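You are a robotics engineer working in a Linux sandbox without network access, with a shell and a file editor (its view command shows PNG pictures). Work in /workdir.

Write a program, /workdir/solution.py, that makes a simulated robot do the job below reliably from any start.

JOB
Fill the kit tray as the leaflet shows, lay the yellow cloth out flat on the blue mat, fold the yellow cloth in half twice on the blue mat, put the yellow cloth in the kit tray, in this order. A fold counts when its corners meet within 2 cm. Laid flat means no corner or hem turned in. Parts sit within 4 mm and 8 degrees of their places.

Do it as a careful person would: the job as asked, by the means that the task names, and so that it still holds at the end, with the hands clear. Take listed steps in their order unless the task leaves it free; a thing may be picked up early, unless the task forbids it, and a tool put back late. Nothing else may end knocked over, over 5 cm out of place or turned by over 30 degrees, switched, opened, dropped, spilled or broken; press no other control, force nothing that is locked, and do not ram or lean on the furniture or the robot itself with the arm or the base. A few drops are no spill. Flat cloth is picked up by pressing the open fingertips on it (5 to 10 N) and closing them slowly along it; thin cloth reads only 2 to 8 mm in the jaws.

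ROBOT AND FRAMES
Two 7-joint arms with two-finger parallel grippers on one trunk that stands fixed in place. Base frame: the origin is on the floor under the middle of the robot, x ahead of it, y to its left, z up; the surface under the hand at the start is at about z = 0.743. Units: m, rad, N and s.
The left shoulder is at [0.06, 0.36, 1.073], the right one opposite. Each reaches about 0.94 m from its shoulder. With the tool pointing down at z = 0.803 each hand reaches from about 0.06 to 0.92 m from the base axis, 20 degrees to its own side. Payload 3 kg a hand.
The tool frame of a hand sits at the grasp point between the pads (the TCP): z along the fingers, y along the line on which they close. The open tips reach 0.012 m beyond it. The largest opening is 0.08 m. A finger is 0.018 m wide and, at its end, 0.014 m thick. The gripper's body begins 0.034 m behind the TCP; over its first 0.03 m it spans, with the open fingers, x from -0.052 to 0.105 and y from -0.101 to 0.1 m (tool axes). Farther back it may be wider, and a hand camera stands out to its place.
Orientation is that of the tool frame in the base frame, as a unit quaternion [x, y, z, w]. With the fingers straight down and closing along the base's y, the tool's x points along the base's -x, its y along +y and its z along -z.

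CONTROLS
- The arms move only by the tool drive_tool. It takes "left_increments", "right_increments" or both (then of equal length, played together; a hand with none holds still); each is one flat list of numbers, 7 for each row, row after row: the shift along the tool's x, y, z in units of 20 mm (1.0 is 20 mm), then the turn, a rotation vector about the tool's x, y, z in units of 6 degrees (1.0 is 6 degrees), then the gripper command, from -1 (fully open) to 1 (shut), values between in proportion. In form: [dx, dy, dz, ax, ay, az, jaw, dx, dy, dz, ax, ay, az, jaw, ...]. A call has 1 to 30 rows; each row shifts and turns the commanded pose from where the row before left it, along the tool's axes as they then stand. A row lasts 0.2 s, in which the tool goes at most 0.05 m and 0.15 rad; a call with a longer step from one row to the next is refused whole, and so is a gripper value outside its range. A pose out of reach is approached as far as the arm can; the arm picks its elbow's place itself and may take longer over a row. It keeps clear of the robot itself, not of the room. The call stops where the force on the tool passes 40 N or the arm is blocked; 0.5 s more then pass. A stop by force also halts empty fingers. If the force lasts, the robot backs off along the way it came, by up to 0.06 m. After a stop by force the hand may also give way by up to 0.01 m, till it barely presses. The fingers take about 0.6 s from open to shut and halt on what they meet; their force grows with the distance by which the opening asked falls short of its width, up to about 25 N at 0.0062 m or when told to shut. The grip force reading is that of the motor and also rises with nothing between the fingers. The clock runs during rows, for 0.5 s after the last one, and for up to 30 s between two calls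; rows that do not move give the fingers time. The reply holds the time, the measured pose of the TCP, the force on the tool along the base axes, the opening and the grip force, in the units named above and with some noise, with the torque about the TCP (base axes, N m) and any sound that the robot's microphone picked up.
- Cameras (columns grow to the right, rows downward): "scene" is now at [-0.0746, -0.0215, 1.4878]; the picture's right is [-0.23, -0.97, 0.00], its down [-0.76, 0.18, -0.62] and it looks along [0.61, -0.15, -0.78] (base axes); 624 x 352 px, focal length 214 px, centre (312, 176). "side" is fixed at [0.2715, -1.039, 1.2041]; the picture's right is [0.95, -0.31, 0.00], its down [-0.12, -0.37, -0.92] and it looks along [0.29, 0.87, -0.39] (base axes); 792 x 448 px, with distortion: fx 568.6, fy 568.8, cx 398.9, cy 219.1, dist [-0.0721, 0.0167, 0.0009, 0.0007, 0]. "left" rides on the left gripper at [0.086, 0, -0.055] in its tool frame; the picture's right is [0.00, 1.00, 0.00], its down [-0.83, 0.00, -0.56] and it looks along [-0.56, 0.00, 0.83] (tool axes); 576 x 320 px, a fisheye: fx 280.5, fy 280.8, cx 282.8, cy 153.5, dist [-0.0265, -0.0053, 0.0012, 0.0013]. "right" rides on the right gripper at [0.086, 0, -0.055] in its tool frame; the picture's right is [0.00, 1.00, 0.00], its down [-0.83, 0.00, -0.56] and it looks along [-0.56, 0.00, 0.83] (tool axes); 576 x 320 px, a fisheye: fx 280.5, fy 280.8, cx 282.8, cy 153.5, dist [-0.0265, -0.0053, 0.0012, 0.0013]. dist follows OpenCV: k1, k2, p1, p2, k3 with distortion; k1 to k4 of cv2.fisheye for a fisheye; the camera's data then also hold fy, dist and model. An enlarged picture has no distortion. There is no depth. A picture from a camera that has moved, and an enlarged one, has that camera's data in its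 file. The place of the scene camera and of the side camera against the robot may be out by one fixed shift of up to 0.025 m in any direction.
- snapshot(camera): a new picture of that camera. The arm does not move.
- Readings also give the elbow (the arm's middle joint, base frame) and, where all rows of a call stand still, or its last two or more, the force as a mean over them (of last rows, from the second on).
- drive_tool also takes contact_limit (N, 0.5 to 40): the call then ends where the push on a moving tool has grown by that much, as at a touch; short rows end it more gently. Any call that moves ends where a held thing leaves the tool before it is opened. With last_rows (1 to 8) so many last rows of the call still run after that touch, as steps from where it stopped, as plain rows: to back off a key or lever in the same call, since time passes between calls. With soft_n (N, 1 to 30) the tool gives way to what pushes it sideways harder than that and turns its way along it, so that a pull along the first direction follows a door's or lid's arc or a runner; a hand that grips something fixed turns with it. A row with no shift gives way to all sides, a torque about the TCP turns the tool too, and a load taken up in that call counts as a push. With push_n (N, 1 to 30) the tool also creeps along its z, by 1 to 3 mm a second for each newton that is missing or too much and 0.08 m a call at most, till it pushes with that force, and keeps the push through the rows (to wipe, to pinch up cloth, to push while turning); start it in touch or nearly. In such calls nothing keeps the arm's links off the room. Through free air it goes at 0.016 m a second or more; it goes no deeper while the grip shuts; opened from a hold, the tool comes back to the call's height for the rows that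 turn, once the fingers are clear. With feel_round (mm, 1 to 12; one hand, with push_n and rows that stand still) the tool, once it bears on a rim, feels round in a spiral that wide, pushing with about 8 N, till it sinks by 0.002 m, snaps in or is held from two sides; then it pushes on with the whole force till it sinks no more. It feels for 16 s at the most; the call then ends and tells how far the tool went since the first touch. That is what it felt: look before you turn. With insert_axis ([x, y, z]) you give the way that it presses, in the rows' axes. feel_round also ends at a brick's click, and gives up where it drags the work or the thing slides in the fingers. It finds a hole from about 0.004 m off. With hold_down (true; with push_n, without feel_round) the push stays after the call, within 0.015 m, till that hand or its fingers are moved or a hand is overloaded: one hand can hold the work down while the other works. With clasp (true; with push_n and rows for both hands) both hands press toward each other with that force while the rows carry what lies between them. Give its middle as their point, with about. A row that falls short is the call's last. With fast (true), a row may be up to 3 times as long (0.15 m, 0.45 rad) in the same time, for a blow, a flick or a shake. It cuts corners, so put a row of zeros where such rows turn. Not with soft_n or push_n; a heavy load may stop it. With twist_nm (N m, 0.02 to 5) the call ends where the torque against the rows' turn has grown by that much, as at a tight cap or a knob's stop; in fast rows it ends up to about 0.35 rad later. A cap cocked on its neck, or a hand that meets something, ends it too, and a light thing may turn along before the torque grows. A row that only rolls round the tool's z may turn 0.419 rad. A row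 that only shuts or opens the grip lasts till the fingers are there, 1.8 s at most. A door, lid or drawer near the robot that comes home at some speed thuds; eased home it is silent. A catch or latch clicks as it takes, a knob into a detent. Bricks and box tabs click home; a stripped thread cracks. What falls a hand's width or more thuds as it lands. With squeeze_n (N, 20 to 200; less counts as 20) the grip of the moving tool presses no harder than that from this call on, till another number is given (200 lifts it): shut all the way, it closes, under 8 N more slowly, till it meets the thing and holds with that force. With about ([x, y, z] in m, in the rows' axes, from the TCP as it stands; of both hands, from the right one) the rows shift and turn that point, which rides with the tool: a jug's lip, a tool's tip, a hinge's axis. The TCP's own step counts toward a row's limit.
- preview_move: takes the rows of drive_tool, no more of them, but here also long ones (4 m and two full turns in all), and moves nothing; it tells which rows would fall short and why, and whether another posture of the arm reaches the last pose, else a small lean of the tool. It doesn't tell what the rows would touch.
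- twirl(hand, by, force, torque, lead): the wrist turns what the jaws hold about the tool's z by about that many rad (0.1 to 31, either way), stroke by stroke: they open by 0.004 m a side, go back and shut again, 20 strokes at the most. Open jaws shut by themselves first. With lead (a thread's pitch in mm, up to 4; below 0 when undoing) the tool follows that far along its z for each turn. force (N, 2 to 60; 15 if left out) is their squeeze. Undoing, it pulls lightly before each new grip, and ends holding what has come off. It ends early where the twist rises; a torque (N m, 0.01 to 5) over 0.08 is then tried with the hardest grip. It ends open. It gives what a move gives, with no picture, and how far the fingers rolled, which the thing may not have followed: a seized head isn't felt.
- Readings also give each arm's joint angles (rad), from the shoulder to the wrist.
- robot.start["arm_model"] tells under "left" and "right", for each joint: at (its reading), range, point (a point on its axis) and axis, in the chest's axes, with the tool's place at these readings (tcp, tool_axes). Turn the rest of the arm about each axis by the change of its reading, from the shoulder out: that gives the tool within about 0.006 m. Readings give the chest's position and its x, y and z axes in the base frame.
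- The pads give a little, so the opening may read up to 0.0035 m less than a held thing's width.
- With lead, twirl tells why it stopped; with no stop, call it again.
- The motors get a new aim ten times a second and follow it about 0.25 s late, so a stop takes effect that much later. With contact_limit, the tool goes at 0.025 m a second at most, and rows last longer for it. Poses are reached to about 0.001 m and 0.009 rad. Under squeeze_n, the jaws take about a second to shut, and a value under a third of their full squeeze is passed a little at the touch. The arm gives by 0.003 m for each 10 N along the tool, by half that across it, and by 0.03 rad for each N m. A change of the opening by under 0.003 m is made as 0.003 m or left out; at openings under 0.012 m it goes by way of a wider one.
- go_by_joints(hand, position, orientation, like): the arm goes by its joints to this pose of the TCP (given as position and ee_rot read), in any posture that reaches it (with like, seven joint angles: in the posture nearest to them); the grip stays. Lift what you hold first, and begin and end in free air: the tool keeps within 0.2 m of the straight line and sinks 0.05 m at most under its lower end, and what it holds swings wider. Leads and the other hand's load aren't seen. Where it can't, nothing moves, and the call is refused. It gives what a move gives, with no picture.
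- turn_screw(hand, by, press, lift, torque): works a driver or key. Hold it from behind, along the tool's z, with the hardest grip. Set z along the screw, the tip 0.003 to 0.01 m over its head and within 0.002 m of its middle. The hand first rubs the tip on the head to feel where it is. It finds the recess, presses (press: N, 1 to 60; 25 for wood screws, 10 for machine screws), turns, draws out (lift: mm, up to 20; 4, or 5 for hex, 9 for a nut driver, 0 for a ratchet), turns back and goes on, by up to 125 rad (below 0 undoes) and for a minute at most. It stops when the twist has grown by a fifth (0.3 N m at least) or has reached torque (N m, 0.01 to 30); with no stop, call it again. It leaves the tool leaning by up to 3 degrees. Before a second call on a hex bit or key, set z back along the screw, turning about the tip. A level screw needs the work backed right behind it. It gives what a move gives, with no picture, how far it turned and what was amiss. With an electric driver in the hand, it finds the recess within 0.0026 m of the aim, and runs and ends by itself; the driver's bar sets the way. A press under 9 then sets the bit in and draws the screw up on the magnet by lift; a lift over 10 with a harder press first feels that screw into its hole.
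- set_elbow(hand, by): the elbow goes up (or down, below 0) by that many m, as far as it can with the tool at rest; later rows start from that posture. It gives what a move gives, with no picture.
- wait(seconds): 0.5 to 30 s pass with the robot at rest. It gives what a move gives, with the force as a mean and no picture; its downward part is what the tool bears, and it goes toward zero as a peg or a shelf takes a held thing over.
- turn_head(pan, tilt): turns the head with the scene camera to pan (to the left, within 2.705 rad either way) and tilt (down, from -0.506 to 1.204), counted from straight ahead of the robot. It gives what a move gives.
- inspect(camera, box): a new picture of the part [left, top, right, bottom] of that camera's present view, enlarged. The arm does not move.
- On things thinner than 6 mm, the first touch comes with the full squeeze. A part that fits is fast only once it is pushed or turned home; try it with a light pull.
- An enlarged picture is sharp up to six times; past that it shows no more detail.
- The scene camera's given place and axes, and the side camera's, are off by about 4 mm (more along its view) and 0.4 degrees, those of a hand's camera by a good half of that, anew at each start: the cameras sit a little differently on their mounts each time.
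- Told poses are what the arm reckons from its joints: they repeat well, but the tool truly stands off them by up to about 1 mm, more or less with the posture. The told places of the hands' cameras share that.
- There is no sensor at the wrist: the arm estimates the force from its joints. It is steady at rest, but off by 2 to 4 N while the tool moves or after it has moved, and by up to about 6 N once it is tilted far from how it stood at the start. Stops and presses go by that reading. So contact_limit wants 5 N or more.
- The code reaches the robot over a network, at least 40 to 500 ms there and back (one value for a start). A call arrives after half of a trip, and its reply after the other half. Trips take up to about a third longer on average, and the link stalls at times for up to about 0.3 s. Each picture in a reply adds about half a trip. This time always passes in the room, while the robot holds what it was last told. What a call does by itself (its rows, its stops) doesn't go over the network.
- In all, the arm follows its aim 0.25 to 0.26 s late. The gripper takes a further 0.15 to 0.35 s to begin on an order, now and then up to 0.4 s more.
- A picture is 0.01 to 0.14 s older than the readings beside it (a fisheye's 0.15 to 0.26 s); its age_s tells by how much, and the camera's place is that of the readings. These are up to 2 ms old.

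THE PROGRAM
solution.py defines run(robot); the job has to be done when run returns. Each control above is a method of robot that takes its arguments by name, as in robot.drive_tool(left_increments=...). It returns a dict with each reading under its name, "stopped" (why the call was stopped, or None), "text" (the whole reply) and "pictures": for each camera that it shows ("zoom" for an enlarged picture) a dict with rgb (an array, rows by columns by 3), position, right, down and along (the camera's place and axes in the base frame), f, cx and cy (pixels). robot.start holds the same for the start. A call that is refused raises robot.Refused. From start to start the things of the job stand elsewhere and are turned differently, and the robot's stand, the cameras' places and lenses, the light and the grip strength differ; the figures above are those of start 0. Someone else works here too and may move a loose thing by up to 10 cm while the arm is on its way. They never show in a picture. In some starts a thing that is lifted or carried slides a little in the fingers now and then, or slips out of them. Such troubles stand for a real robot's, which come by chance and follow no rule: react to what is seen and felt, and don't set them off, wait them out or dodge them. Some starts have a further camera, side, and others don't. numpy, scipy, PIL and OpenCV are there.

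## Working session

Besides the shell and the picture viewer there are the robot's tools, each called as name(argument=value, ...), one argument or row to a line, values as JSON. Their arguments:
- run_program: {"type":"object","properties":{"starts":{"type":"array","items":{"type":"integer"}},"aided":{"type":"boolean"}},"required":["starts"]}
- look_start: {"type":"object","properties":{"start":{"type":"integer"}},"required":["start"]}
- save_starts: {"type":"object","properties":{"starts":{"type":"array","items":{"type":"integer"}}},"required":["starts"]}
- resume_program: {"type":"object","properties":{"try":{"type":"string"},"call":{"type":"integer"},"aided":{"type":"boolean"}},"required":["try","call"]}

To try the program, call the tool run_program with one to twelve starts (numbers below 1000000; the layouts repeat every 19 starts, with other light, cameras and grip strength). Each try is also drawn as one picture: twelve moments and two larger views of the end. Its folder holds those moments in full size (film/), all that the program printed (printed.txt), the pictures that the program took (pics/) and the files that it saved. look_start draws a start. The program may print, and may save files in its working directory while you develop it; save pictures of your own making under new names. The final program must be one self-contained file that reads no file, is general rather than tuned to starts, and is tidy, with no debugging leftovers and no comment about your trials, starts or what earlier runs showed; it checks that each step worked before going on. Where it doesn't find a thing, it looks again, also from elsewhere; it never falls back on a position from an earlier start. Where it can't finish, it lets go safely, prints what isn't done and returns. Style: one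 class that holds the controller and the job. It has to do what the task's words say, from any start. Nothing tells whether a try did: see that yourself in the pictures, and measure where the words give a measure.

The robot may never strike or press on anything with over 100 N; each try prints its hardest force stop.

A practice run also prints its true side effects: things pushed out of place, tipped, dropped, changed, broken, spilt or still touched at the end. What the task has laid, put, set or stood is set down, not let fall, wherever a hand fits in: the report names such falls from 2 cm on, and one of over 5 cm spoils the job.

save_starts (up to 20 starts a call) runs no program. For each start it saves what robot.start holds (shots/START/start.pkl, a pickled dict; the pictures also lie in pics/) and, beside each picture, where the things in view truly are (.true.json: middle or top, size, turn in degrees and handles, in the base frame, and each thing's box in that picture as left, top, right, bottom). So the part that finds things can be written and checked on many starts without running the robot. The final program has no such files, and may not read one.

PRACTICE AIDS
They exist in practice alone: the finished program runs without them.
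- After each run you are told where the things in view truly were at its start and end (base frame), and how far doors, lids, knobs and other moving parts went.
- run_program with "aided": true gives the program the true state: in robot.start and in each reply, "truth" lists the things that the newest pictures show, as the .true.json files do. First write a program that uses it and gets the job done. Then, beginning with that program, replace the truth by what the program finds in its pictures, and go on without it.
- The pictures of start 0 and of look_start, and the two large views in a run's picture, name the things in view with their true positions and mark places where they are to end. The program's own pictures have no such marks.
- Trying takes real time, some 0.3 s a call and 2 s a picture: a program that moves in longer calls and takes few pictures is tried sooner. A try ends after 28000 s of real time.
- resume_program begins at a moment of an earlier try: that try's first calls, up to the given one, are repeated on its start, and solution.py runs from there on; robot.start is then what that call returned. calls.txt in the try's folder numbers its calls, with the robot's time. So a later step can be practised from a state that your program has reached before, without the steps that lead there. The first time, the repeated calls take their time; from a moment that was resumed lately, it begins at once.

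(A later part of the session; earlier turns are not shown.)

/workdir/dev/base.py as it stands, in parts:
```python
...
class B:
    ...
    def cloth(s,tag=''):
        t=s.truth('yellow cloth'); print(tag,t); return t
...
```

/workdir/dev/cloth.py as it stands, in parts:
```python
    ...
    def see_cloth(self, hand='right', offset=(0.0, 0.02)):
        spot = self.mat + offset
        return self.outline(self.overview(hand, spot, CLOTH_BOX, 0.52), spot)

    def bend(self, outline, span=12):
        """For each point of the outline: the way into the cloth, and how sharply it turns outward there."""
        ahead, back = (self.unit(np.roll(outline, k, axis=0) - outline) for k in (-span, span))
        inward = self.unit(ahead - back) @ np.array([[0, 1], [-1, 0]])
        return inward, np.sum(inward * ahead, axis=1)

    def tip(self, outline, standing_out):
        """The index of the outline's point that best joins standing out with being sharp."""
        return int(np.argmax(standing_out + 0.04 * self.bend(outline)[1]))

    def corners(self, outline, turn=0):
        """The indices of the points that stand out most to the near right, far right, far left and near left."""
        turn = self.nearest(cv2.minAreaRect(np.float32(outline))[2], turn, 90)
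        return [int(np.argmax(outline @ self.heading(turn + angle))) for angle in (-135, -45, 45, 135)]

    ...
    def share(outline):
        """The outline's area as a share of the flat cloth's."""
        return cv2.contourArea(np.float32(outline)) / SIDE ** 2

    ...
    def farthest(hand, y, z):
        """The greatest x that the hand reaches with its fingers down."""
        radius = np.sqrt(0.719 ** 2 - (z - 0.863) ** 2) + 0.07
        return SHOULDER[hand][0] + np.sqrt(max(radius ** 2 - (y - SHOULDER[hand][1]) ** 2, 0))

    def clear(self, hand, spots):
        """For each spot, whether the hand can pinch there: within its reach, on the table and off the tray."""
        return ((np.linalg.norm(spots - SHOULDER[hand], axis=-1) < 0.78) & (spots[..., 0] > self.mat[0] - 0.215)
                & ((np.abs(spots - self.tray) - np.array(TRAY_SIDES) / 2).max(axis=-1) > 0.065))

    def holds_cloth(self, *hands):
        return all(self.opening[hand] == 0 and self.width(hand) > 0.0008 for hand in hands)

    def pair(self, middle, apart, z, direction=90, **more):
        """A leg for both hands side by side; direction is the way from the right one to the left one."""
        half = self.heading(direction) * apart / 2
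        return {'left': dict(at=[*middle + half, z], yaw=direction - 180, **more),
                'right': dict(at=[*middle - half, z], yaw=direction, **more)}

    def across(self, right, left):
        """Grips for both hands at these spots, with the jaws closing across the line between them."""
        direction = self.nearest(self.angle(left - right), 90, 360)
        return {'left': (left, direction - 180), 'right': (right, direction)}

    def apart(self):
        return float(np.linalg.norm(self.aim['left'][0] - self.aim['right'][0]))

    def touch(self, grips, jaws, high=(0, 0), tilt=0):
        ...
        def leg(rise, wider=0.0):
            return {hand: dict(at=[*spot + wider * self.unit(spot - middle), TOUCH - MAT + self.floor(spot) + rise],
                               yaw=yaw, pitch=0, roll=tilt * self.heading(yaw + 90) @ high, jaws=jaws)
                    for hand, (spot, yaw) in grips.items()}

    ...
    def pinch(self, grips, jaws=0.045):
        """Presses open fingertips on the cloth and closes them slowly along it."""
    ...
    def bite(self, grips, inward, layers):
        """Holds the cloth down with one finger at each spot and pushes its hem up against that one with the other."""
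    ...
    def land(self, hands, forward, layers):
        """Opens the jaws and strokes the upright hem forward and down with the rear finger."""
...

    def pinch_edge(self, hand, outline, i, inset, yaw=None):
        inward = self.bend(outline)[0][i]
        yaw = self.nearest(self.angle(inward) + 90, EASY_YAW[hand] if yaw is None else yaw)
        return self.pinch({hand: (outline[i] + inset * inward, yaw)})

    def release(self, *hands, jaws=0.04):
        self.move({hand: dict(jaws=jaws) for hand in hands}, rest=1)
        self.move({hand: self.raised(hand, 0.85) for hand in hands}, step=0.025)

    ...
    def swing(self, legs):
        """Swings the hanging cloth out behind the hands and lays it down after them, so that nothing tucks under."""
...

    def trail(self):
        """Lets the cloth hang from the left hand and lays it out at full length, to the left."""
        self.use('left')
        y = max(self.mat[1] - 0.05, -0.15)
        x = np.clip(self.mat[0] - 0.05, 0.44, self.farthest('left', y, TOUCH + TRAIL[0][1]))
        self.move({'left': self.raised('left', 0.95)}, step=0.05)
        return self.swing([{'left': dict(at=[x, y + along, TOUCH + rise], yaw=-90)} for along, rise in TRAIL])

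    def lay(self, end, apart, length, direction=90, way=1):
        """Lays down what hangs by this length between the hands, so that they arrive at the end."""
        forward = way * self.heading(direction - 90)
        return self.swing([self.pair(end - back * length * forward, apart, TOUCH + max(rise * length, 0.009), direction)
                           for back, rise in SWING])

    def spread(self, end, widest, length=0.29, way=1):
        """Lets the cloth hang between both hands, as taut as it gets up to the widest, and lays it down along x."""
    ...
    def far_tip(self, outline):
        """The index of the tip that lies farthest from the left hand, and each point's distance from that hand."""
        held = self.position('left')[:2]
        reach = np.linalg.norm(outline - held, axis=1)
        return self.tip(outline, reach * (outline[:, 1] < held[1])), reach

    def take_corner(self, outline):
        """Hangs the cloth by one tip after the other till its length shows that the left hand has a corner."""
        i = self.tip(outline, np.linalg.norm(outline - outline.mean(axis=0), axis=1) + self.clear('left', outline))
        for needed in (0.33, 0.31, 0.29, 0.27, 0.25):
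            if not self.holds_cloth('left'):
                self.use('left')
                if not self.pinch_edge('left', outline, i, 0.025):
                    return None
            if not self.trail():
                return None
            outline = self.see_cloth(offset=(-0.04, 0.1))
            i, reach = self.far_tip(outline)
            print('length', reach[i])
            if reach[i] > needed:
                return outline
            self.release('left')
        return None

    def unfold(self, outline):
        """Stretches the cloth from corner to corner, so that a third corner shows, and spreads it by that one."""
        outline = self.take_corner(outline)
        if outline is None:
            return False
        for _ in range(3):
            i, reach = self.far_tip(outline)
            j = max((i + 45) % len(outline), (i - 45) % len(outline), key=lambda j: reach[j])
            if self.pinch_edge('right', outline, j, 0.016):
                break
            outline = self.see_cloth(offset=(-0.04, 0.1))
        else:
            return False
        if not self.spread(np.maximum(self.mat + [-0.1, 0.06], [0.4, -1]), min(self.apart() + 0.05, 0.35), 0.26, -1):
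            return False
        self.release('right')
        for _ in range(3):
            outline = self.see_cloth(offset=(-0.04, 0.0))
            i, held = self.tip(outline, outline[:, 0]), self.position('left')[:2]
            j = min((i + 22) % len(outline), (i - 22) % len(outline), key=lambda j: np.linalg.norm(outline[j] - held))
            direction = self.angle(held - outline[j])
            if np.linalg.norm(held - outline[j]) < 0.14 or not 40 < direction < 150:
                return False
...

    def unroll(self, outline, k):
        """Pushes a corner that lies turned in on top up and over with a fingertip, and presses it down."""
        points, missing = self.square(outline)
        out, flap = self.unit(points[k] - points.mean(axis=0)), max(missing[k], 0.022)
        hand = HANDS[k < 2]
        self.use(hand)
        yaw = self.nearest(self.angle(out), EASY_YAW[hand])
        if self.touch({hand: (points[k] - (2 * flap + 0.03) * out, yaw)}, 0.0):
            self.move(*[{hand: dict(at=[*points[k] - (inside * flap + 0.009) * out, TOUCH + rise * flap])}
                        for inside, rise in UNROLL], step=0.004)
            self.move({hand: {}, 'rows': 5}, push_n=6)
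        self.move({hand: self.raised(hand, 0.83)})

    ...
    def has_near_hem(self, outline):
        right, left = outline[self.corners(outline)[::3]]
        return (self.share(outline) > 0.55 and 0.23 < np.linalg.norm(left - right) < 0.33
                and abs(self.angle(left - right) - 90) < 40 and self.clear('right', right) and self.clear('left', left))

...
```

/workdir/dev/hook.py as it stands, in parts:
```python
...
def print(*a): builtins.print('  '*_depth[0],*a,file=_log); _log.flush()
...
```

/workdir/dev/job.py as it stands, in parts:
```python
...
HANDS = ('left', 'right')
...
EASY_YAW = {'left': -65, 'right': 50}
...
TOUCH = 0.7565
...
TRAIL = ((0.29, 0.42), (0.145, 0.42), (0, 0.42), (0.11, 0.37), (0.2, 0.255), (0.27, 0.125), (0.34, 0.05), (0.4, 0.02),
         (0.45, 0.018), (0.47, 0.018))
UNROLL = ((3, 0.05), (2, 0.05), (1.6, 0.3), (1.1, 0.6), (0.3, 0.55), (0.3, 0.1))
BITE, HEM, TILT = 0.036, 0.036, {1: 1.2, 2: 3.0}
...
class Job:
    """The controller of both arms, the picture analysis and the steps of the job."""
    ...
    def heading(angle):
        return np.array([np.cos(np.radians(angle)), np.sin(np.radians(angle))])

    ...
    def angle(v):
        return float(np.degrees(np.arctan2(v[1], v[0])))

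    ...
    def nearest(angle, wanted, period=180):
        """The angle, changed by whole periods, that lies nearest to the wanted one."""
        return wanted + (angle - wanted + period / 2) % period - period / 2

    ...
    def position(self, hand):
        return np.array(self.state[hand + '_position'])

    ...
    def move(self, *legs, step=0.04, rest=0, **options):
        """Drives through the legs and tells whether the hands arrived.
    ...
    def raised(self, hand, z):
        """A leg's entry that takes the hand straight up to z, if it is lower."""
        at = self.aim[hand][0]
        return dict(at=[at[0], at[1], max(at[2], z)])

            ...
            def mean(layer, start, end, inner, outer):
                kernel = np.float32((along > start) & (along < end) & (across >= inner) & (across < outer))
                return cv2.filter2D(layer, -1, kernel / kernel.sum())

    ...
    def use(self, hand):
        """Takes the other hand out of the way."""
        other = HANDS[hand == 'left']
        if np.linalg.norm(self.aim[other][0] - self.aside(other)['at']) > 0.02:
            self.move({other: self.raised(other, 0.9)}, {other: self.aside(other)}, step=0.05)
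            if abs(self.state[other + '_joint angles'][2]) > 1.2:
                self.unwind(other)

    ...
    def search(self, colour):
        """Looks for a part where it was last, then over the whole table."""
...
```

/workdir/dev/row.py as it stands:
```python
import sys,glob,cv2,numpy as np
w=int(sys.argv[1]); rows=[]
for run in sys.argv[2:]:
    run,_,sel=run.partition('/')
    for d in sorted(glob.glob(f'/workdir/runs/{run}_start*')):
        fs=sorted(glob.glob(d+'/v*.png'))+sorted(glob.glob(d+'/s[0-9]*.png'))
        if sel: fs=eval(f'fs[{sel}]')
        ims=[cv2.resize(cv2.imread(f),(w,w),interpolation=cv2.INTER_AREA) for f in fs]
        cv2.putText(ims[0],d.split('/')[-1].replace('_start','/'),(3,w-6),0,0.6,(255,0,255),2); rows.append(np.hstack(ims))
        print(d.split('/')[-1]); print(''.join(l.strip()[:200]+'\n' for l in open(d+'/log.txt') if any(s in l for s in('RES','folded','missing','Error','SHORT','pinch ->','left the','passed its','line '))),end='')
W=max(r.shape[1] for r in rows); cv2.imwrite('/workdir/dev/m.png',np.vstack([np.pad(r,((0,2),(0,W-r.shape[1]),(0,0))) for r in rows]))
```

run_program(
  starts=[0,1,6,11,14,13],
  aided=true,
)

```text
start 0: the program ran to its end; ended at 57 s after 29 calls; force stops 0; side effects: sk cloth is still touched; picture: runs/047_start0/film.png
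truly, at the start (base frame, m): green service fuse middle [0.41, 0.199, 0.765], turned 63.0 degrees; red service fuse middle [0.522, 0.177, 0.765], turned 118.0 degrees; blue service fuse middle [0.424, 0.317, 0.765], turned -141.0 degrees; yellow service fuse middle [0.505, 0.12, 0.765], turned -28.0 degrees; purple tape roll middle [0.525, 0.256, 0.749], turned 45.0 degrees; yellow cloth middle [0.716, 0.13, 0.76], its own corners [[0.717, 0.244, 0.742], [0.683, 0.173, 0.741], [0.669, -0.004, 0.744], [0.754, 0.129, 0.755]], 22% lying open; blue mat top [0.61, -0.12, 0.743], turned -90.0 degrees; kit tray top [0.54, -0.465, 0.744], turned -90.0 degrees; kit tray middle [0.58, -0.465, 0.76], turned -90.0 degrees
truly, at the end (base frame, m): green service fuse middle [0.41, 0.199, 0.765], turned 63.0 degrees; red service fuse middle [0.522, 0.177, 0.765], turned 118.0 degrees; blue service fuse middle [0.424, 0.317, 0.765], turned -141.0 degrees; yellow service fuse middle [0.505, 0.12, 0.765], turned -28.0 degrees; purple tape roll middle [0.525, 0.256, 0.749], turned 45.0 degrees; yellow cloth middle [0.573, 0.154, 0.992], its own corners [[0.63, 0.128, 0.811], [0.601, 0.182, 0.923], [0.564, 0.14, 1.148], [0.622, 0.119, 0.93]], 10% lying open; blue mat top [0.61, -0.12, 0.743], turned -90.0 degrees; kit tray top [0.54, -0.465, 0.744], turned -90.0 degrees; kit tray middle [0.58, -0.465, 0.76], turned -90.0 degrees
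EXC     return self._answer()
           ~~~~~~~~~~~~^^
Refused: row 4 steps farther than a row can; nothing moved

start 1: the program ran to its end; ended at 53 s after 24 calls; force stops 0; side effects: sk cloth is still touched; picture: runs/047_start1/film.png
truly, at the start (base frame, m): green service fuse middle [0.555, 0.367, 0.765], turned 113.0 degrees; red service fuse middle [0.491, 0.33, 0.765], turned 99.0 degrees; blue service fuse middle [0.611, 0.164, 0.765], turned -81.0 degrees; yellow service fuse middle [0.492, 0.249, 0.765], turned -9.0 degrees; purple tape roll middle [0.579, 0.275, 0.749], turned 74.0 degrees; yellow cloth middle [0.803, 0.257, 0.758], its own corners [[0.84, 0.346, 0.741], [0.787, 0.277, 0.741], [0.7, 0.188, 0.741], [0.892, 0.2, 0.742]], 26% lying open; blue mat top [0.66, -0.07, 0.743], turned -90.0 degrees; kit tray top [0.59, -0.415, 0.744], turned -90.0 degrees; kit tray middle [0.63, -0.415, 0.76], turned -90.0 degrees
truly, at the end (base frame, m): green service fuse middle [0.555, 0.367, 0.765], turned 113.0 degrees; red service fuse middle [0.491, 0.33, 0.765], turned 99.0 degrees; blue service fuse middle [0.611, 0.164, 0.765], turned -81.0 degrees; yellow service fuse middle [0.492, 0.249, 0.765], turned -9.0 degrees; purple tape roll middle [0.579, 0.278, 0.749], turned 75.0 degrees; yellow cloth middle [0.58, 0.14, 1.041], its own corners [[0.616, 0.131, 1.101], [0.62, 0.152, 0.915], [0.588, 0.08, 0.878], [0.563, 0.173, 1.013]], 10% lying open; blue mat top [0.66, -0.07, 0.743], turned -90.0 degrees; kit tray top [0.59, -0.415, 0.744], turned -90.0 degrees; kit tray middle [0.63, -0.415, 0.76], turned -90.0 degrees
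EXC     return self._answer()
           ~~~~~~~~~~~~^^
Refused: row 4 steps farther than a row can; nothing moved

start 6: the program ran to its end; ended at 71 s after 34 calls; force stops 0; side effects: sk cloth is still touched; picture: runs/047_start6/film.png
truly, at the start (base frame, m): green service fuse middle [0.554, 0.199, 0.765], turned 24.0 degrees; red service fuse middle [0.615, 0.169, 0.765], turned -7.0 degrees; blue service fuse middle [0.499, 0.191, 0.765], turned 0.0 degrees; yellow service fuse middle [0.533, 0.306, 0.765], turned -10.0 degrees; purple tape roll middle [0.673, 0.327, 0.749], turned 97.0 degrees; yellow cloth middle [0.746, 0.254, 0.758], its own corners [[0.816, 0.332, 0.741], [0.744, 0.291, 0.741], [0.62, 0.161, 0.74], [0.775, 0.275, 0.78]], 23% lying open; blue mat top [0.66, -0.07, 0.743], turned -90.0 degrees; kit tray top [0.59, -0.415, 0.744], turned -90.0 degrees; kit tray middle [0.63, -0.415, 0.76], turned -90.0 degrees; service kit leaflet middle [1.056, -0.248, 0.873], turned -93.0 degrees
truly, at the end (base frame, m): green service fuse middle [0.535, 0.235, 0.765], turned 177.0 degrees; red service fuse middle [0.641, 0.217, 0.765], turned -139.0 degrees; blue service fuse middle [0.499, 0.191, 0.765], turned 0.0 degrees; yellow service fuse middle [0.532, 0.307, 0.765], turned -10.0 degrees; purple tape roll middle [0.673, 0.327, 0.749], turned 97.0 degrees; yellow cloth middle [0.589, 0.185, 1.038], its own corners [[0.621, 0.147, 1.132], [0.587, 0.171, 0.965], [0.633, 0.15, 0.862], [0.622, 0.177, 0.978]], 8% lying open; blue mat top [0.66, -0.07, 0.743], turned -90.0 degrees; kit tray top [0.59, -0.415, 0.744], turned -90.0 degrees; kit tray middle [0.63, -0.415, 0.76], turned -90.0 degrees
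EXC     return self._answer()
           ~~~~~~~~~~~~^^
Refused: row 4 steps farther than a row can; nothing moved

start 11: the program ran to its end; ended at 40 s after 19 calls; force stops 0; side effects: sk cloth is still touched; picture: runs/047_start11/film.png
truly, at the start (base frame, m): green service fuse middle [0.496, 0.135, 0.765], turned 11.0 degrees; red service fuse middle [0.49, 0.221, 0.765], turned 76.0 degrees; blue service fuse middle [0.354, 0.121, 0.765], turned 103.0 degrees; yellow service fuse middle [0.403, 0.11, 0.765], turned -31.0 degrees; purple tape roll middle [0.518, 0.352, 0.749], turned 127.0 degrees; yellow cloth middle [0.636, 0.165, 0.758], its own corners [[0.682, 0.262, 0.741], [0.64, 0.187, 0.741], [0.57, 0.045, 0.744], [0.554, 0.148, 0.741]], 22% lying open; blue mat top [0.56, -0.12, 0.743], turned -90.0 degrees; kit tray top [0.49, -0.465, 0.744], turned -90.0 degrees; kit tray middle [0.53, -0.465, 0.76], turned -90.0 degrees; service kit leaflet middle [0.881, -0.418, 0.873], turned -93.0 degrees
truly, at the end (base frame, m): green service fuse middle [0.496, 0.135, 0.765], turned 11.0 degrees; red service fuse middle [0.49, 0.221, 0.765], turned 76.0 degrees; blue service fuse middle [0.354, 0.121, 0.765], turned 103.0 degrees; yellow service fuse middle [0.403, 0.11, 0.765], turned -31.0 degrees; purple tape roll middle [0.518, 0.352, 0.749], turned 127.0 degrees; yellow cloth middle [0.561, 0.109, 1.093], its own corners [[0.604, 0.144, 1.178], [0.588, 0.111, 1.116], [0.61, 0.072, 0.96], [0.57, 0.091, 0.996]], 10% lying open; blue mat top [0.56, -0.12, 0.743], turned -90.0 degrees; kit tray top [0.49, -0.465, 0.744], turned -90.0 degrees; kit tray middle [0.53, -0.465, 0.76], turned -90.0 degrees
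EXC     return self._answer()
           ~~~~~~~~~~~~^^
Refused: row 4 steps farther than a row can; nothing moved

start 14: the program ran to its end; ended at 58 s after 29 calls; force stops 0; side effects: sk cloth is still touched; picture: runs/047_start14/film.png
truly, at the start (base frame, m): green service fuse middle [0.336, 0.154, 0.765], turned 149.0 degrees; red service fuse middle [0.286, 0.209, 0.765], turned -110.0 degrees; blue service fuse middle [0.436, 0.285, 0.765], turned -32.0 degrees; yellow service fuse middle [0.267, 0.127, 0.765], turned 150.0 degrees; purple tape roll middle [0.411, 0.202, 0.749], turned -94.0 degrees; yellow cloth middle [0.585, 0.233, 0.759], its own corners [[0.637, 0.33, 0.741], [0.594, 0.263, 0.74], [0.512, 0.119, 0.741], [0.492, 0.223, 0.741]], 24% lying open; blue mat top [0.46, -0.12, 0.743], turned -90.0 degrees; kit tray top [0.39, -0.465, 0.744], turned -90.0 degrees; service kit leaflet middle [0.838, -0.326, 0.873], turned -79.0 degrees; kit tray middle [0.43, -0.465, 0.76], turned -90.0 degrees
truly, at the end (base frame, m): green service fuse middle [0.336, 0.154, 0.765], turned 149.0 degrees; red service fuse middle [0.286, 0.209, 0.765], turned -110.0 degrees; blue service fuse middle [0.436, 0.285, 0.765], turned -32.0 degrees; yellow service fuse middle [0.267, 0.127, 0.765], turned 150.0 degrees; purple tape roll middle [0.411, 0.202, 0.749], turned -94.0 degrees; yellow cloth middle [0.519, 0.123, 1.06], its own corners [[0.542, 0.139, 1.137], [0.538, 0.147, 1.009], [0.553, 0.118, 0.9], [0.47, 0.117, 0.976]], 10% lying open; blue mat top [0.46, -0.12, 0.743], turned -90.0 degrees; kit tray top [0.39, -0.465, 0.744], turned -90.0 degrees; kit tray middle [0.43, -0.465, 0.76], turned -90.0 degrees
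EXC     return self._answer()
           ~~~~~~~~~~~~^^
Refused: row 4 steps farther than a row can; nothing moved

start 13: the program ran to its end; ended at 41 s after 19 calls; force stops 0; side effects: sk cloth is still touched; picture: runs/047_start13/film.png
truly, at the start (base frame, m): green service fuse middle [0.515, 0.286, 0.765], turned -145.0 degrees; red service fuse middle [0.492, 0.34, 0.765], turned 35.0 degrees; blue service fuse middle [0.385, 0.276, 0.765], turned 121.0 degrees; yellow service fuse middle [0.453, 0.168, 0.765], turned 53.0 degrees; purple tape roll middle [0.441, 0.429, 0.749], turned -129.0 degrees; yellow cloth middle [0.649, 0.293, 0.757], its own corners [[0.666, 0.39, 0.741], [0.646, 0.3, 0.741], [0.603, 0.157, 0.741], [0.578, 0.321, 0.742]], 26% lying open; blue mat top [0.56, -0.07, 0.743], turned -90.0 degrees; kit tray top [0.49, -0.415, 0.744], turned -90.0 degrees; kit tray middle [0.53, -0.415, 0.76], turned -90.0 degrees
truly, at the end (base frame, m): green service fuse middle [0.515, 0.287, 0.765], turned -145.0 degrees; red service fuse middle [0.492, 0.34, 0.765], turned 35.0 degrees; blue service fuse middle [0.385, 0.276, 0.765], turned 121.0 degrees; yellow service fuse middle [0.453, 0.168, 0.765], turned 53.0 degrees; purple tape roll middle [0.441, 0.429, 0.749], turned -129.0 degrees; yellow cloth middle [0.589, 0.16, 0.997], its own corners [[0.526, 0.131, 0.824], [0.601, 0.211, 0.873], [0.563, 0.11, 1.094], [0.596, 0.158, 0.995]], 11% lying open; blue mat top [0.56, -0.07, 0.743], turned -90.0 degrees; kit tray top [0.49, -0.415, 0.744], turned -90.0 degrees; kit tray middle [0.53, -0.415, 0.76], turned -90.0 degrees
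EXC     return self._answer()
           ~~~~~~~~~~~~^^
Refused: row 4 steps farther than a row can; nothing moved
```

```bash
cd /workdir; python3 dev/row.py 220 047/-6: | grep -v RES; for n in cur slow fast late pump early; do echo $n: $(grep -h "RES $n" runs/047*/log.txt | awk '{printf "%s/%s ",$6,$4; t=$9; r=$11} END{print "t",t,"rows",r}'); done
```

```text
047_start0
pinch -> True [0.0023]
File "solution.py", line 1117, in run
File "solution.py", line 1234, in dev
File "solution.py", line 1103, in move
File "solution.py", line 131, in move
File "solution.py", line 1094, in call
File "solution.py", line 88, in call
047_start1
pinch -> True [0.0018]
File "solution.py", line 1117, in run
File "solution.py", line 1234, in dev
File "solution.py", line 1103, in move
File "solution.py", line 131, in move
File "solution.py", line 1094, in call
File "solution.py", line 88, in call
047_start11
pinch -> True [0.005]
File "solution.py", line 1117, in run
File "solution.py", line 1234, in dev
File "solution.py", line 1103, in move
File "solution.py", line 131, in move
File "solution.py", line 1094, in call
File "solution.py", line 88, in call
047_start13
pinch -> True [0.0075]
File "solution.py", line 1117, in run
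File "solution.py", line 1234, in dev
File "solution.py", line 1103, in move
File "solution.py", line 131, in move
File "solution.py", line 1094, in call
File "solution.py", line 88, in call
047_start14
pinch -> True [0.0026]
File "solution.py", line 1117, in run
File "solution.py", line 1234, in dev
File "solution.py", line 1103, in move
File "solution.py", line 131, in move
File "solution.py", line 1094, in call
File "solution.py", line 88, in call
047_start6
pinch -> True [0.002]
File "solution.py", line 1117, in run
File "solution.py", line 1234, in dev
File "solution.py", line 1103, in move
File "solution.py", line 131, in move
File "solution.py", line 1094, in call
File "solution.py", line 88, in call
cur: 285/378 232/286 227/316 t 4.1 rows 9
slow: 326/366 321/307 270/277 231/317 t 5.2 rows 3
fast: 331/370 320/308 234/234 348/353 272/277 268/316 t 3.2 rows 6
late: t rows
pump: t rows
early: 222/324 t 3.7 rows 8
```

View /workdir/dev/m.png

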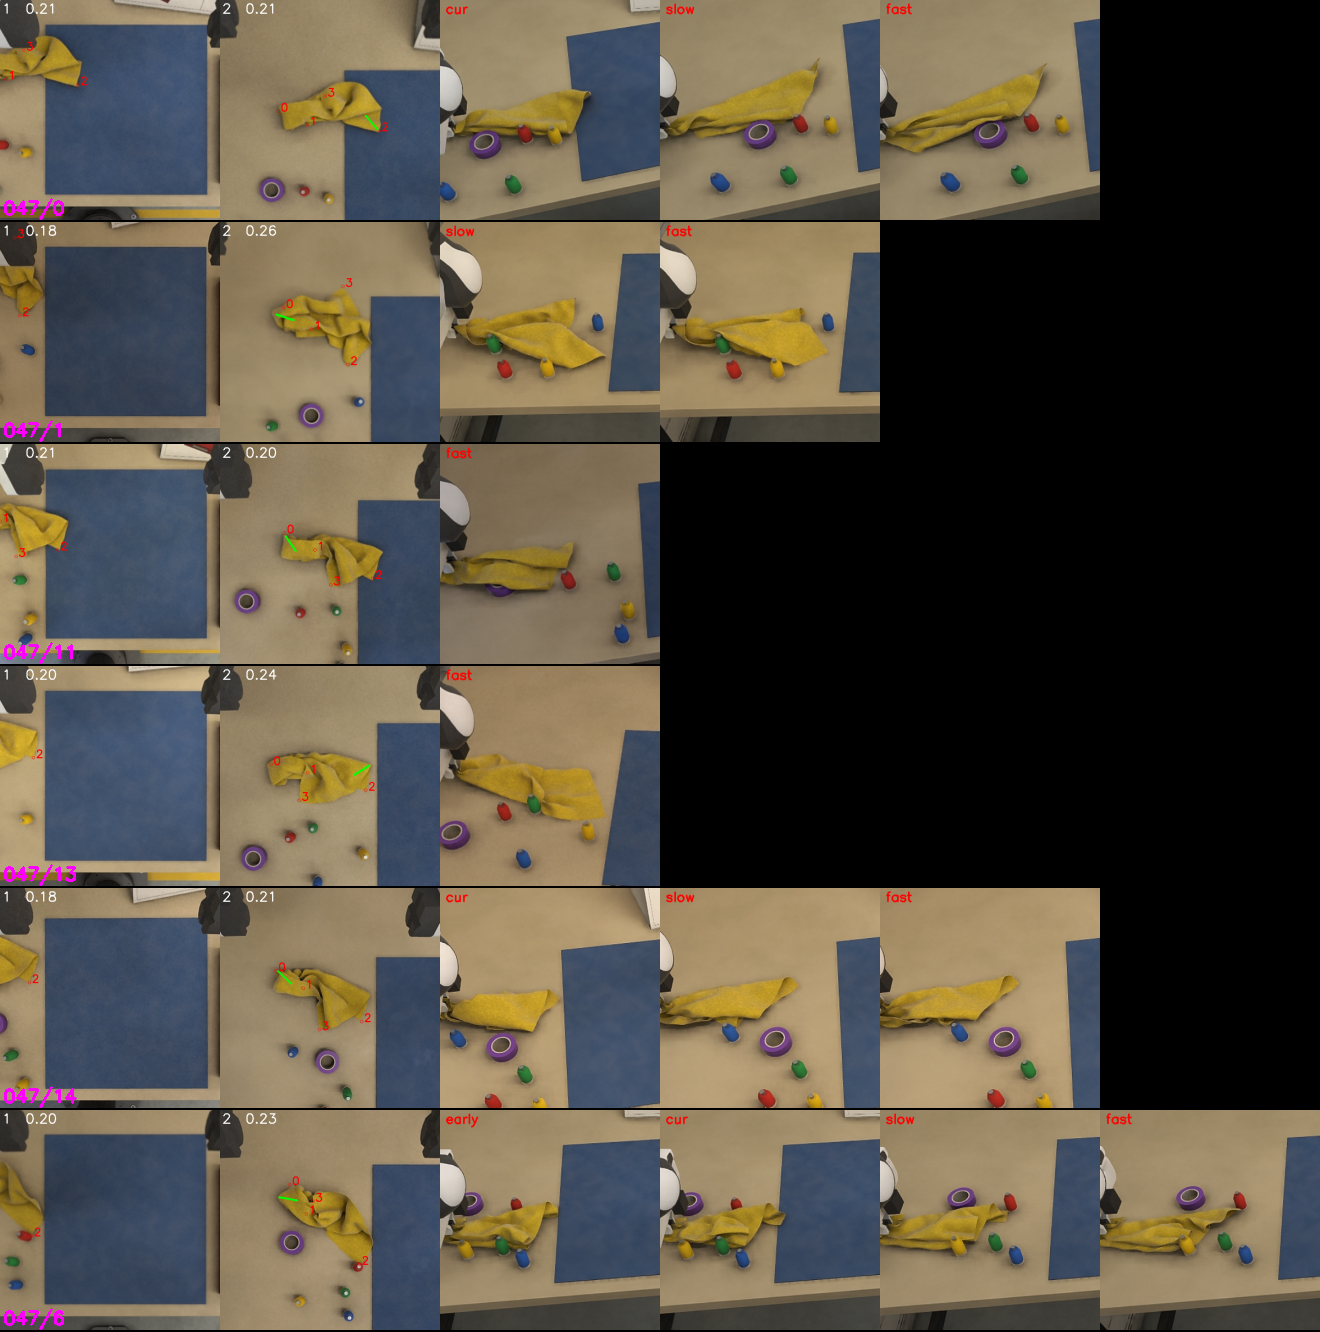

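```bash
cd /workdir; cat > dev/unf.py <<'E'
import sys,glob,cv2,numpy as np,re
run=sys.argv[1]; w=int(sys.argv[2]); per=int(sys.argv[3]); groups=[]
for d in sorted(glob.glob(f'/workdir/runs/{run}_start*'),key=lambda d:int(d.split('start')[-1])):
    v=None; cur=None; inun=False
    for l in open(d+'/log.txt'):
        m=re.search(r'VIEW (\d+)',l)
        if m: v=int(m.group(1))
        if 'unfold arr' in l: inun=True; cur=None
        if inun and 'apart' in l and cur is None: cur=[v]; groups.append((d,cur))
        if inun and ' unfold ->' in l:
            inun=False
            if cur: cur+=[v,v+1]
rows=[]
for d,g in groups:
    ims=[cv2.resize(cv2.imread(f),(w,w),interpolation=cv2.INTER_AREA) for v in g for f in glob.glob(f'{d}/v{v:02d}.png')]
    ims+=[np.zeros((w,w,3),np.uint8)]*(3-len(ims)); cv2.putText(ims[0],d.split('start')[-1],(3,w-6),0,0.6,(255,0,255),2); rows.append(np.pad(np.hstack(ims),((0,3),(0,8),(0,0))))
sel=eval(f'rows[{sys.argv[4]}]') if len(sys.argv)>4 else rows; print(len(rows)); rows=sel
rows+=[np.zeros_like(rows[0])]*(-len(rows)%per)
cv2.imwrite('/workdir/dev/m.png',np.vstack([np.hstack(rows[i:i+per]) for i in range(0,len(rows),per)]))
E
python3 dev/unf.py 038 200 3 0:24
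```

```text
36
```

View /workdir/dev/m.png

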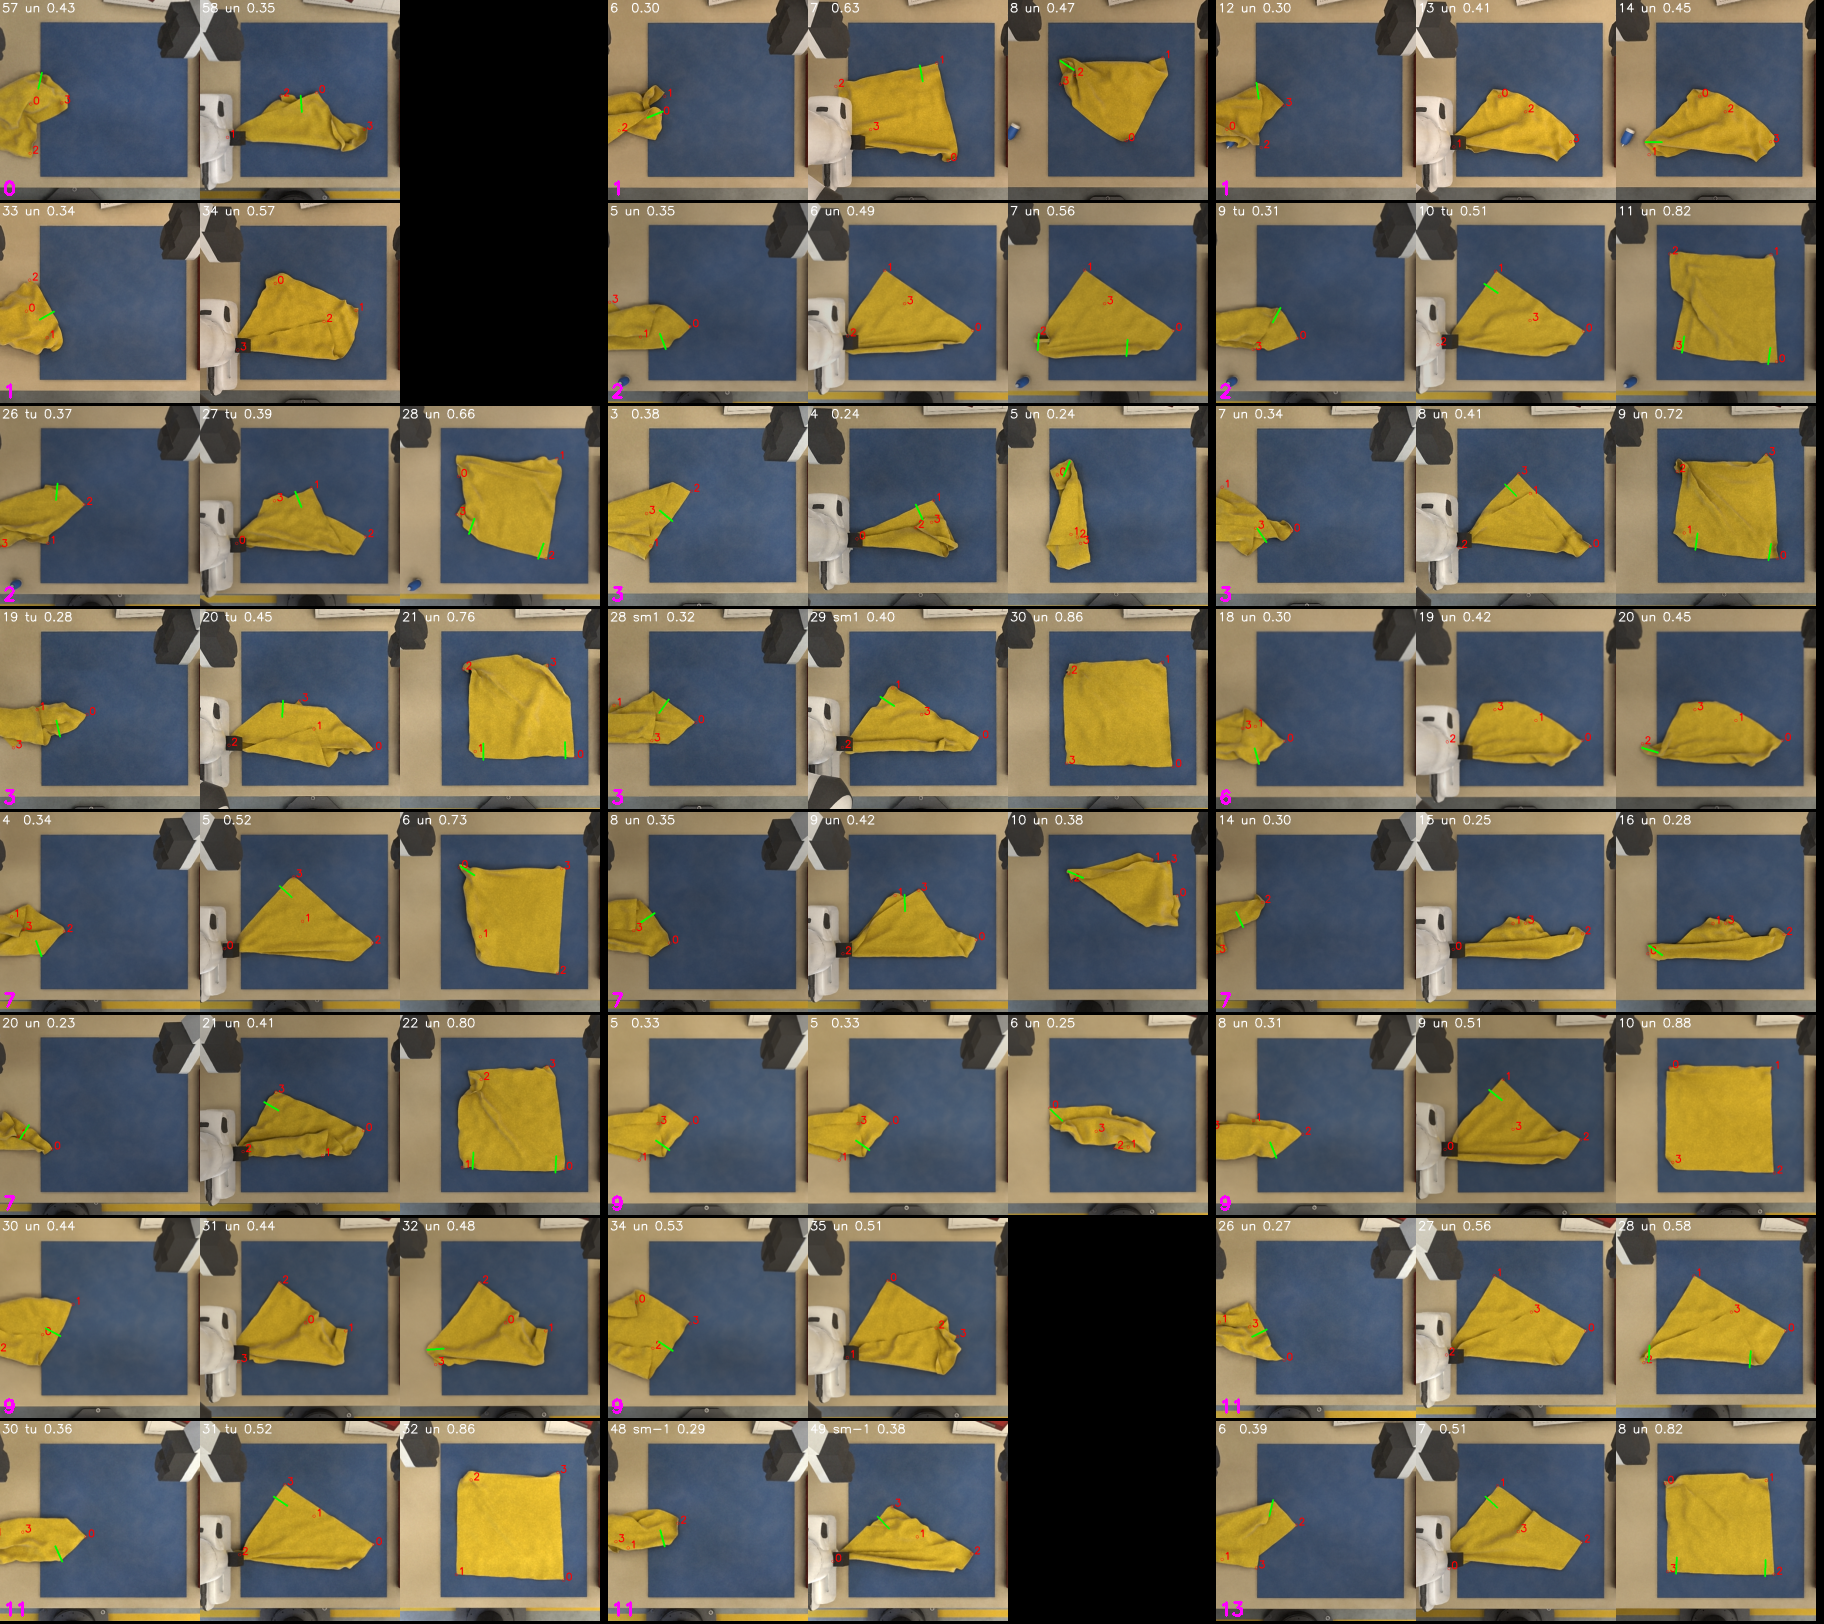

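```bash
cd /workdir; cat > dev/t3.py <<'E'
import pickle,glob,numpy as np,re
exec(open('/workdir/dev/job.py').read()+open('/workdir/dev/cloth.py').read())
J=Job.__new__(Job); D=[]
for d in sorted(glob.glob('/workdir/runs/0[2-4]*_start*')):
    v=None
    try: L=open(d+'/log.txt').read().split('\n')
    except: continue
    for l in L:
        m=re.search(r'VIEW (\d+)',l)
        if m: v=int(m.group(1))
        if 'unfold arr' in l and v:
            try: p=pickle.load(open(f'{d}/o{v:02d}.pkl','rb'))
            except: continue
            if p['outline'] is None or not p['truth']: continue
            k=np.array(p['truth']['own_corners'])
            if D and D[-1][0]==d and np.abs(D[-1][3]-k).max()<0.02: continue
            D.append((d,v,p['outline'],k,p['mat']))
print(len(D))
def ev(f):
    out={}
    for d,v,o,k,mat in D:
        J.mat=mat; J.tray=mat+[-0.03,-0.345]
        i=int(np.argmax(f(o)+10*J.clear('left',o))); e=np.sort(np.linalg.norm(k[:,:2]-o[i],axis=1))
        out.setdefault('init' if v<=2 else 'open' if J.share(o)>0.5 else 'other',[]).append(e[0]<0.013 and e[1]>0.04)
    return {a:f'{np.mean(b):.2f}/{len(b)}' for a,b in out.items()}
R=lambda o:np.linalg.norm(o-o.mean(0),axis=1)
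print('old',ev(lambda o:R(o)+0.04*J.bend(o)[1]))
for spans in ((4,),(4,12),(4,12,28),(3,8,20),(3,6,12,24),(4,12,40),(3,20)):
  for w in (0,1,3,6):
    print(spans,w,ev(lambda o:w*R(o)-sum(np.abs(J.bend(o,s)[1]-0.7) for s in spans)))
E
python3 dev/t3.py
```

```text
111
old {'init': '0.47/40', 'other': '0.26/61', 'open': '0.70/10'}
(4,) 0 {'init': '0.93/40', 'other': '0.25/61', 'open': '0.60/10'}
(4,) 1 {'init': '0.95/40', 'other': '0.23/61', 'open': '0.60/10'}
(4,) 3 {'init': '0.97/40', 'other': '0.30/61', 'open': '0.60/10'}
(4,) 6 {'init': '0.95/40', 'other': '0.30/61', 'open': '0.70/10'}
(4, 12) 0 {'init': '0.97/40', 'other': '0.28/61', 'open': '0.60/10'}
(4, 12) 1 {'init': '0.97/40', 'other': '0.28/61', 'open': '0.70/10'}
(4, 12) 3 {'init': '0.95/40', 'other': '0.28/61', 'open': '0.70/10'}
(4, 12) 6 {'init': '0.93/40', 'other': '0.28/61', 'open': '0.70/10'}
(4, 12, 28) 0 {'init': '0.85/40', 'other': '0.31/61', 'open': '0.70/10'}
(4, 12, 28) 1 {'init': '0.85/40', 'other': '0.34/61', 'open': '0.70/10'}
(4, 12, 28) 3 {'init': '0.85/40', 'other': '0.31/61', 'open': '0.70/10'}
(4, 12, 28) 6 {'init': '0.80/40', 'other': '0.31/61', 'open': '0.70/10'}
(3, 8, 20) 0 {'init': '0.95/40', 'other': '0.31/61', 'open': '0.60/10'}
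(3, 8, 20) 1 {'init': '0.95/40', 'other': '0.31/61', 'open': '0.60/10'}
(3, 8, 20) 3 {'init': '0.93/40', 'other': '0.28/61', 'open': '0.60/10'}
(3, 8, 20) 6 {'init': '0.88/40', 'other': '0.30/61', 'open': '0.60/10'}
(3, 6, 12, 24) 0 {'init': '0.95/40', 'other': '0.26/61', 'open': '0.60/10'}
(3, 6, 12, 24) 1 {'init': '0.93/40', 'other': '0.28/61', 'open': '0.60/10'}
(3, 6, 12, 24) 3 {'init': '0.88/40', 'other': '0.28/61', 'open': '0.60/10'}
(3, 6, 12, 24) 6 {'init': '0.88/40', 'other': '0.26/61', 'open': '0.60/10'}
(4, 12, 40) 0 {'init': '0.97/40', 'other': '0.26/61', 'open': '0.70/10'}
(4, 12, 40) 1 {'init': '0.97/40', 'other': '0.26/61', 'open': '0.70/10'}
(4, 12, 40) 3 {'init': '0.95/40', 'other': '0.26/61', 'open': '0.70/10'}
(4, 12, 40) 6 {'init': '0.90/40', 'other': '0.28/61', 'open': '0.70/10'}
(3, 20) 0 {'init': '0.93/40', 'other': '0.31/61', 'open': '0.70/10'}
(3, 20) 1 {'init': '0.88/40', 'other': '0.31/61', 'open': '0.70/10'}
(3, 20) 3 {'init': '0.88/40', 'other': '0.33/61', 'open': '0.70/10'}
(3, 20) 6 {'init': '0.82/40', 'other': '0.33/61', 'open': '0.70/10'}
```

```bash
cd /workdir; python3 - <<'E'
s=open('dev/cloth.py').read()
def rep(a,b,new):
    global s
    i=s.index(a); j=s.index(b,i); s=s[:i]+new+s[j:]
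rep('    def pinch_edge(','    def release(','''    def pinch_edge(self, hand, outline, i, inset, yaw=None):
        """Pinches the cloth at a point of its outline; where that takes nothing, farther in."""
        inward = self.bend(outline)[0][i]
        yaw = self.nearest(self.angle(inward) + 90, EASY_YAW[hand] if yaw is None else yaw)
        return any(self.pinch({hand: (outline[i] + (inset + deeper) * inward, yaw)}, 0.045 + deeper)
                   for deeper in (0, 0.016, 0.03))

''')
rep('    def trail(','    def lay(','''    def trail(self):
        """Lets the cloth hang from the left hand and lays it out at full length, to the left."""
        self.use('left')
        y = max(self.mat[1] - 0.13, -0.15)
        x = np.clip(self.mat[0] - 0.03, 0.46, self.farthest('left', y, TOUCH + TRAIL[0][1]))
        self.move({'left': self.raised('left', 0.95)}, step=0.05)
        return self.swing([{'left': dict(at=[x, y + along, TOUCH + rise], yaw=-90)} for along, rise in TRAIL])

''')
s=s.replace('''yaw=direction - 180, **more),
                'right': dict(at=[*middle - half, z], yaw=direction, **more)}''','''yaw=direction - 180, roll=0),
                'right': dict(at=[*middle - half, z], yaw=direction, roll=0)}''').replace("direction=90, **more):","direction=90):")
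rep('    def take_corner(','    def unroll(','''    def take_corner(self, outline):
        """Hangs the cloth by one tip after the other till its length shows that the left hand has a corner."""
        askew = sum(np.abs(self.bend(outline, span)[1] - np.sqrt(0.5)) for span in (4, 12, 40))
        i = int(np.argmax(np.linalg.norm(outline - outline.mean(axis=0), axis=1) - askew + 9 * self.clear('left', outline)))
        for needed in (0.325, 0.31, 0.29, 0.27, 0.25):
            if not self.holds_cloth('left'):
                self.use('left')
                if not self.pinch_edge('left', outline, i, 0.027):
                    return None
            if not self.trail():
                return None
            outline = self.see_cloth(offset=(-0.04, 0.15))
            i, reach = self.far_tip(outline)
            print('length', reach[i])
            if reach[i] > needed:
                return outline
            self.release('left')
        return None

    def unfold(self, outline):
        """Stretches the cloth from corner to corner, so that a third corner shows, and spreads it by that one."""
        outline = self.take_corner(outline)
        if outline is None:
            return False
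        i, reach = self.far_tip(outline)
        j = max((i + 45) % len(outline), (i - 45) % len(outline), key=lambda j: reach[j])
        if not (self.pinch_edge('right', outline, j, 0.016) and self.spread(
                np.maximum(self.mat + [-0.1, 0.06], [0.42, -1]), min(self.apart() + 0.05, 0.35), 0.26, -1)):
            return False
        self.release('right')
        outline = self.see_cloth(offset=(-0.04, 0.0))
        i, held = self.tip(outline, outline[:, 0]), self.position('left')[:2]
        j = min((i + 20) % len(outline), (i - 20) % len(outline), key=lambda j: np.linalg.norm(outline[j] - held))
        direction = self.nearest(self.angle(held - outline[j]), 90, 360)
        if np.linalg.norm(held - outline[j]) < 0.14 or not 40 < direction < 180:
            return False
        self.move({'left': dict(yaw=min(direction, 155) - 180)})
        return (self.pinch_edge('right', outline, j, 0.016, min(direction, 155))
                and self.lay_out(min(self.apart() + 0.04, 0.24), 0.02))

    def lay_out(self, widest, aside=0.0):
        """Spreads the cloth on the mat by the hem that the hands hold, and strokes that hem flat."""
        end = self.mat + [np.interp(self.mat[0], [0.46, 0.66], [0.135, 0.08]), aside]
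        if not self.spread(end, widest):
            return False
        self.land(HANDS, self.heading(0), 1)
        return True

    def turn_over(self, outline):
        """Lifts the cloth by its near hem, a little way in from the corners, and lays it on its other face."""
        ends = self.corners(outline)[::3]
        inward = self.heading(self.angle(outline[ends[1]] - outline[ends[0]]) - 90)
        grips = [outline[(i + way * 12) % len(outline)] + BITE * inward for i, way in zip(ends, (-1, 1))]
        return self.bite(self.across(*grips), inward, 1) and self.lay_out(min(self.apart() + 0.015, 0.25))

''')
s=s.replace("(self.share(outline) > 0.55 and 0.23 <","(self.share(outline) > 0.62 and 0.22 <")
s=s.replace('''yaw=yaw, pitch=0, roll=tilt * self.heading(yaw + 90) @ high, jaws=jaws)''','''yaw=yaw, pitch=0, roll=tilt * self.heading(yaw + 90) @ high, jaws=jaws)''')
open('dev/cloth.py','w').write(s)
s=open('dev/job.py').read()
rep('TRAIL = ','UNROLL =','TRAIL = ((0, 0.42), (0.12, 0.385), (0.24, 0.32), (0.35, 0.23), (0.44, 0.125), (0.51, 0.04), (0.56, 0.018))\n')
open('dev/job.py','w').write(s)
E
grep -n "direction, 155" dev/cloth.py; sed -n 1,12p dev/chook.py | cut -c1-100; grep -n "def pinch" -A7 dev/chook.py
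```

```text
280:        self.move({'left': dict(yaw=min(direction, 155) - 180)})
281:        return (self.pinch_edge('right', outline, j, 0.016, min(direction, 155))

Job.nv=0; Job.tag=''
def spread(t):
    k=np.array(t['own_corners'])[:,:2]; D=np.linalg.norm(k[:,None]-k[None],axis=2)
    return [round(D[i,j]*1000) for i,j in((0,1),(2,3),(1,2),(0,3),(0,2),(1,3))]
_outline=Job.outline
def outline(self,pic,centre,*a,**k):
    r=_outline(self,pic,centre,*a,**k); t=truth(self,'yellow cloth'); c=self.mat+[0,0.04] if abs(cen
    self.dc=c; g=self.grid(c,0.27,0.001); im=np.ascontiguousarray(np.uint8(np.clip(self.plan(pic,g,C
    if t:
        for i,kk in enumerate(t['own_corners']): q=px(self,kk); cv2.circle(im,q,4,(0,0,255),1); cv2.
    area=0 if r is None else cv2.contourArea(np.float32(r))/0.09
20:def pinch(self,grips,jaws=0.045,*a,**k):
21-    if self.nv:
22-        for h,(p,yaw) in grips.items(): d=self.heading(yaw+90)*jaws/2; cv2.line(self.im,px(self,p-d),px(self,p+d),(0,255,0),3)
23-        cv2.imwrite(f'v{self.nv:02d}.png',self.im)
24-    r=_pinch(self,grips,jaws,*a,**k); print('pinch ->',r,[self.width(h) for h in grips]); return r
25-Job.pinch=pinch
26-def clear_parts(J):
27-    P=[truth(J,c+(' tape' if c==TAPE else ' service')) for c in PARTS]
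```

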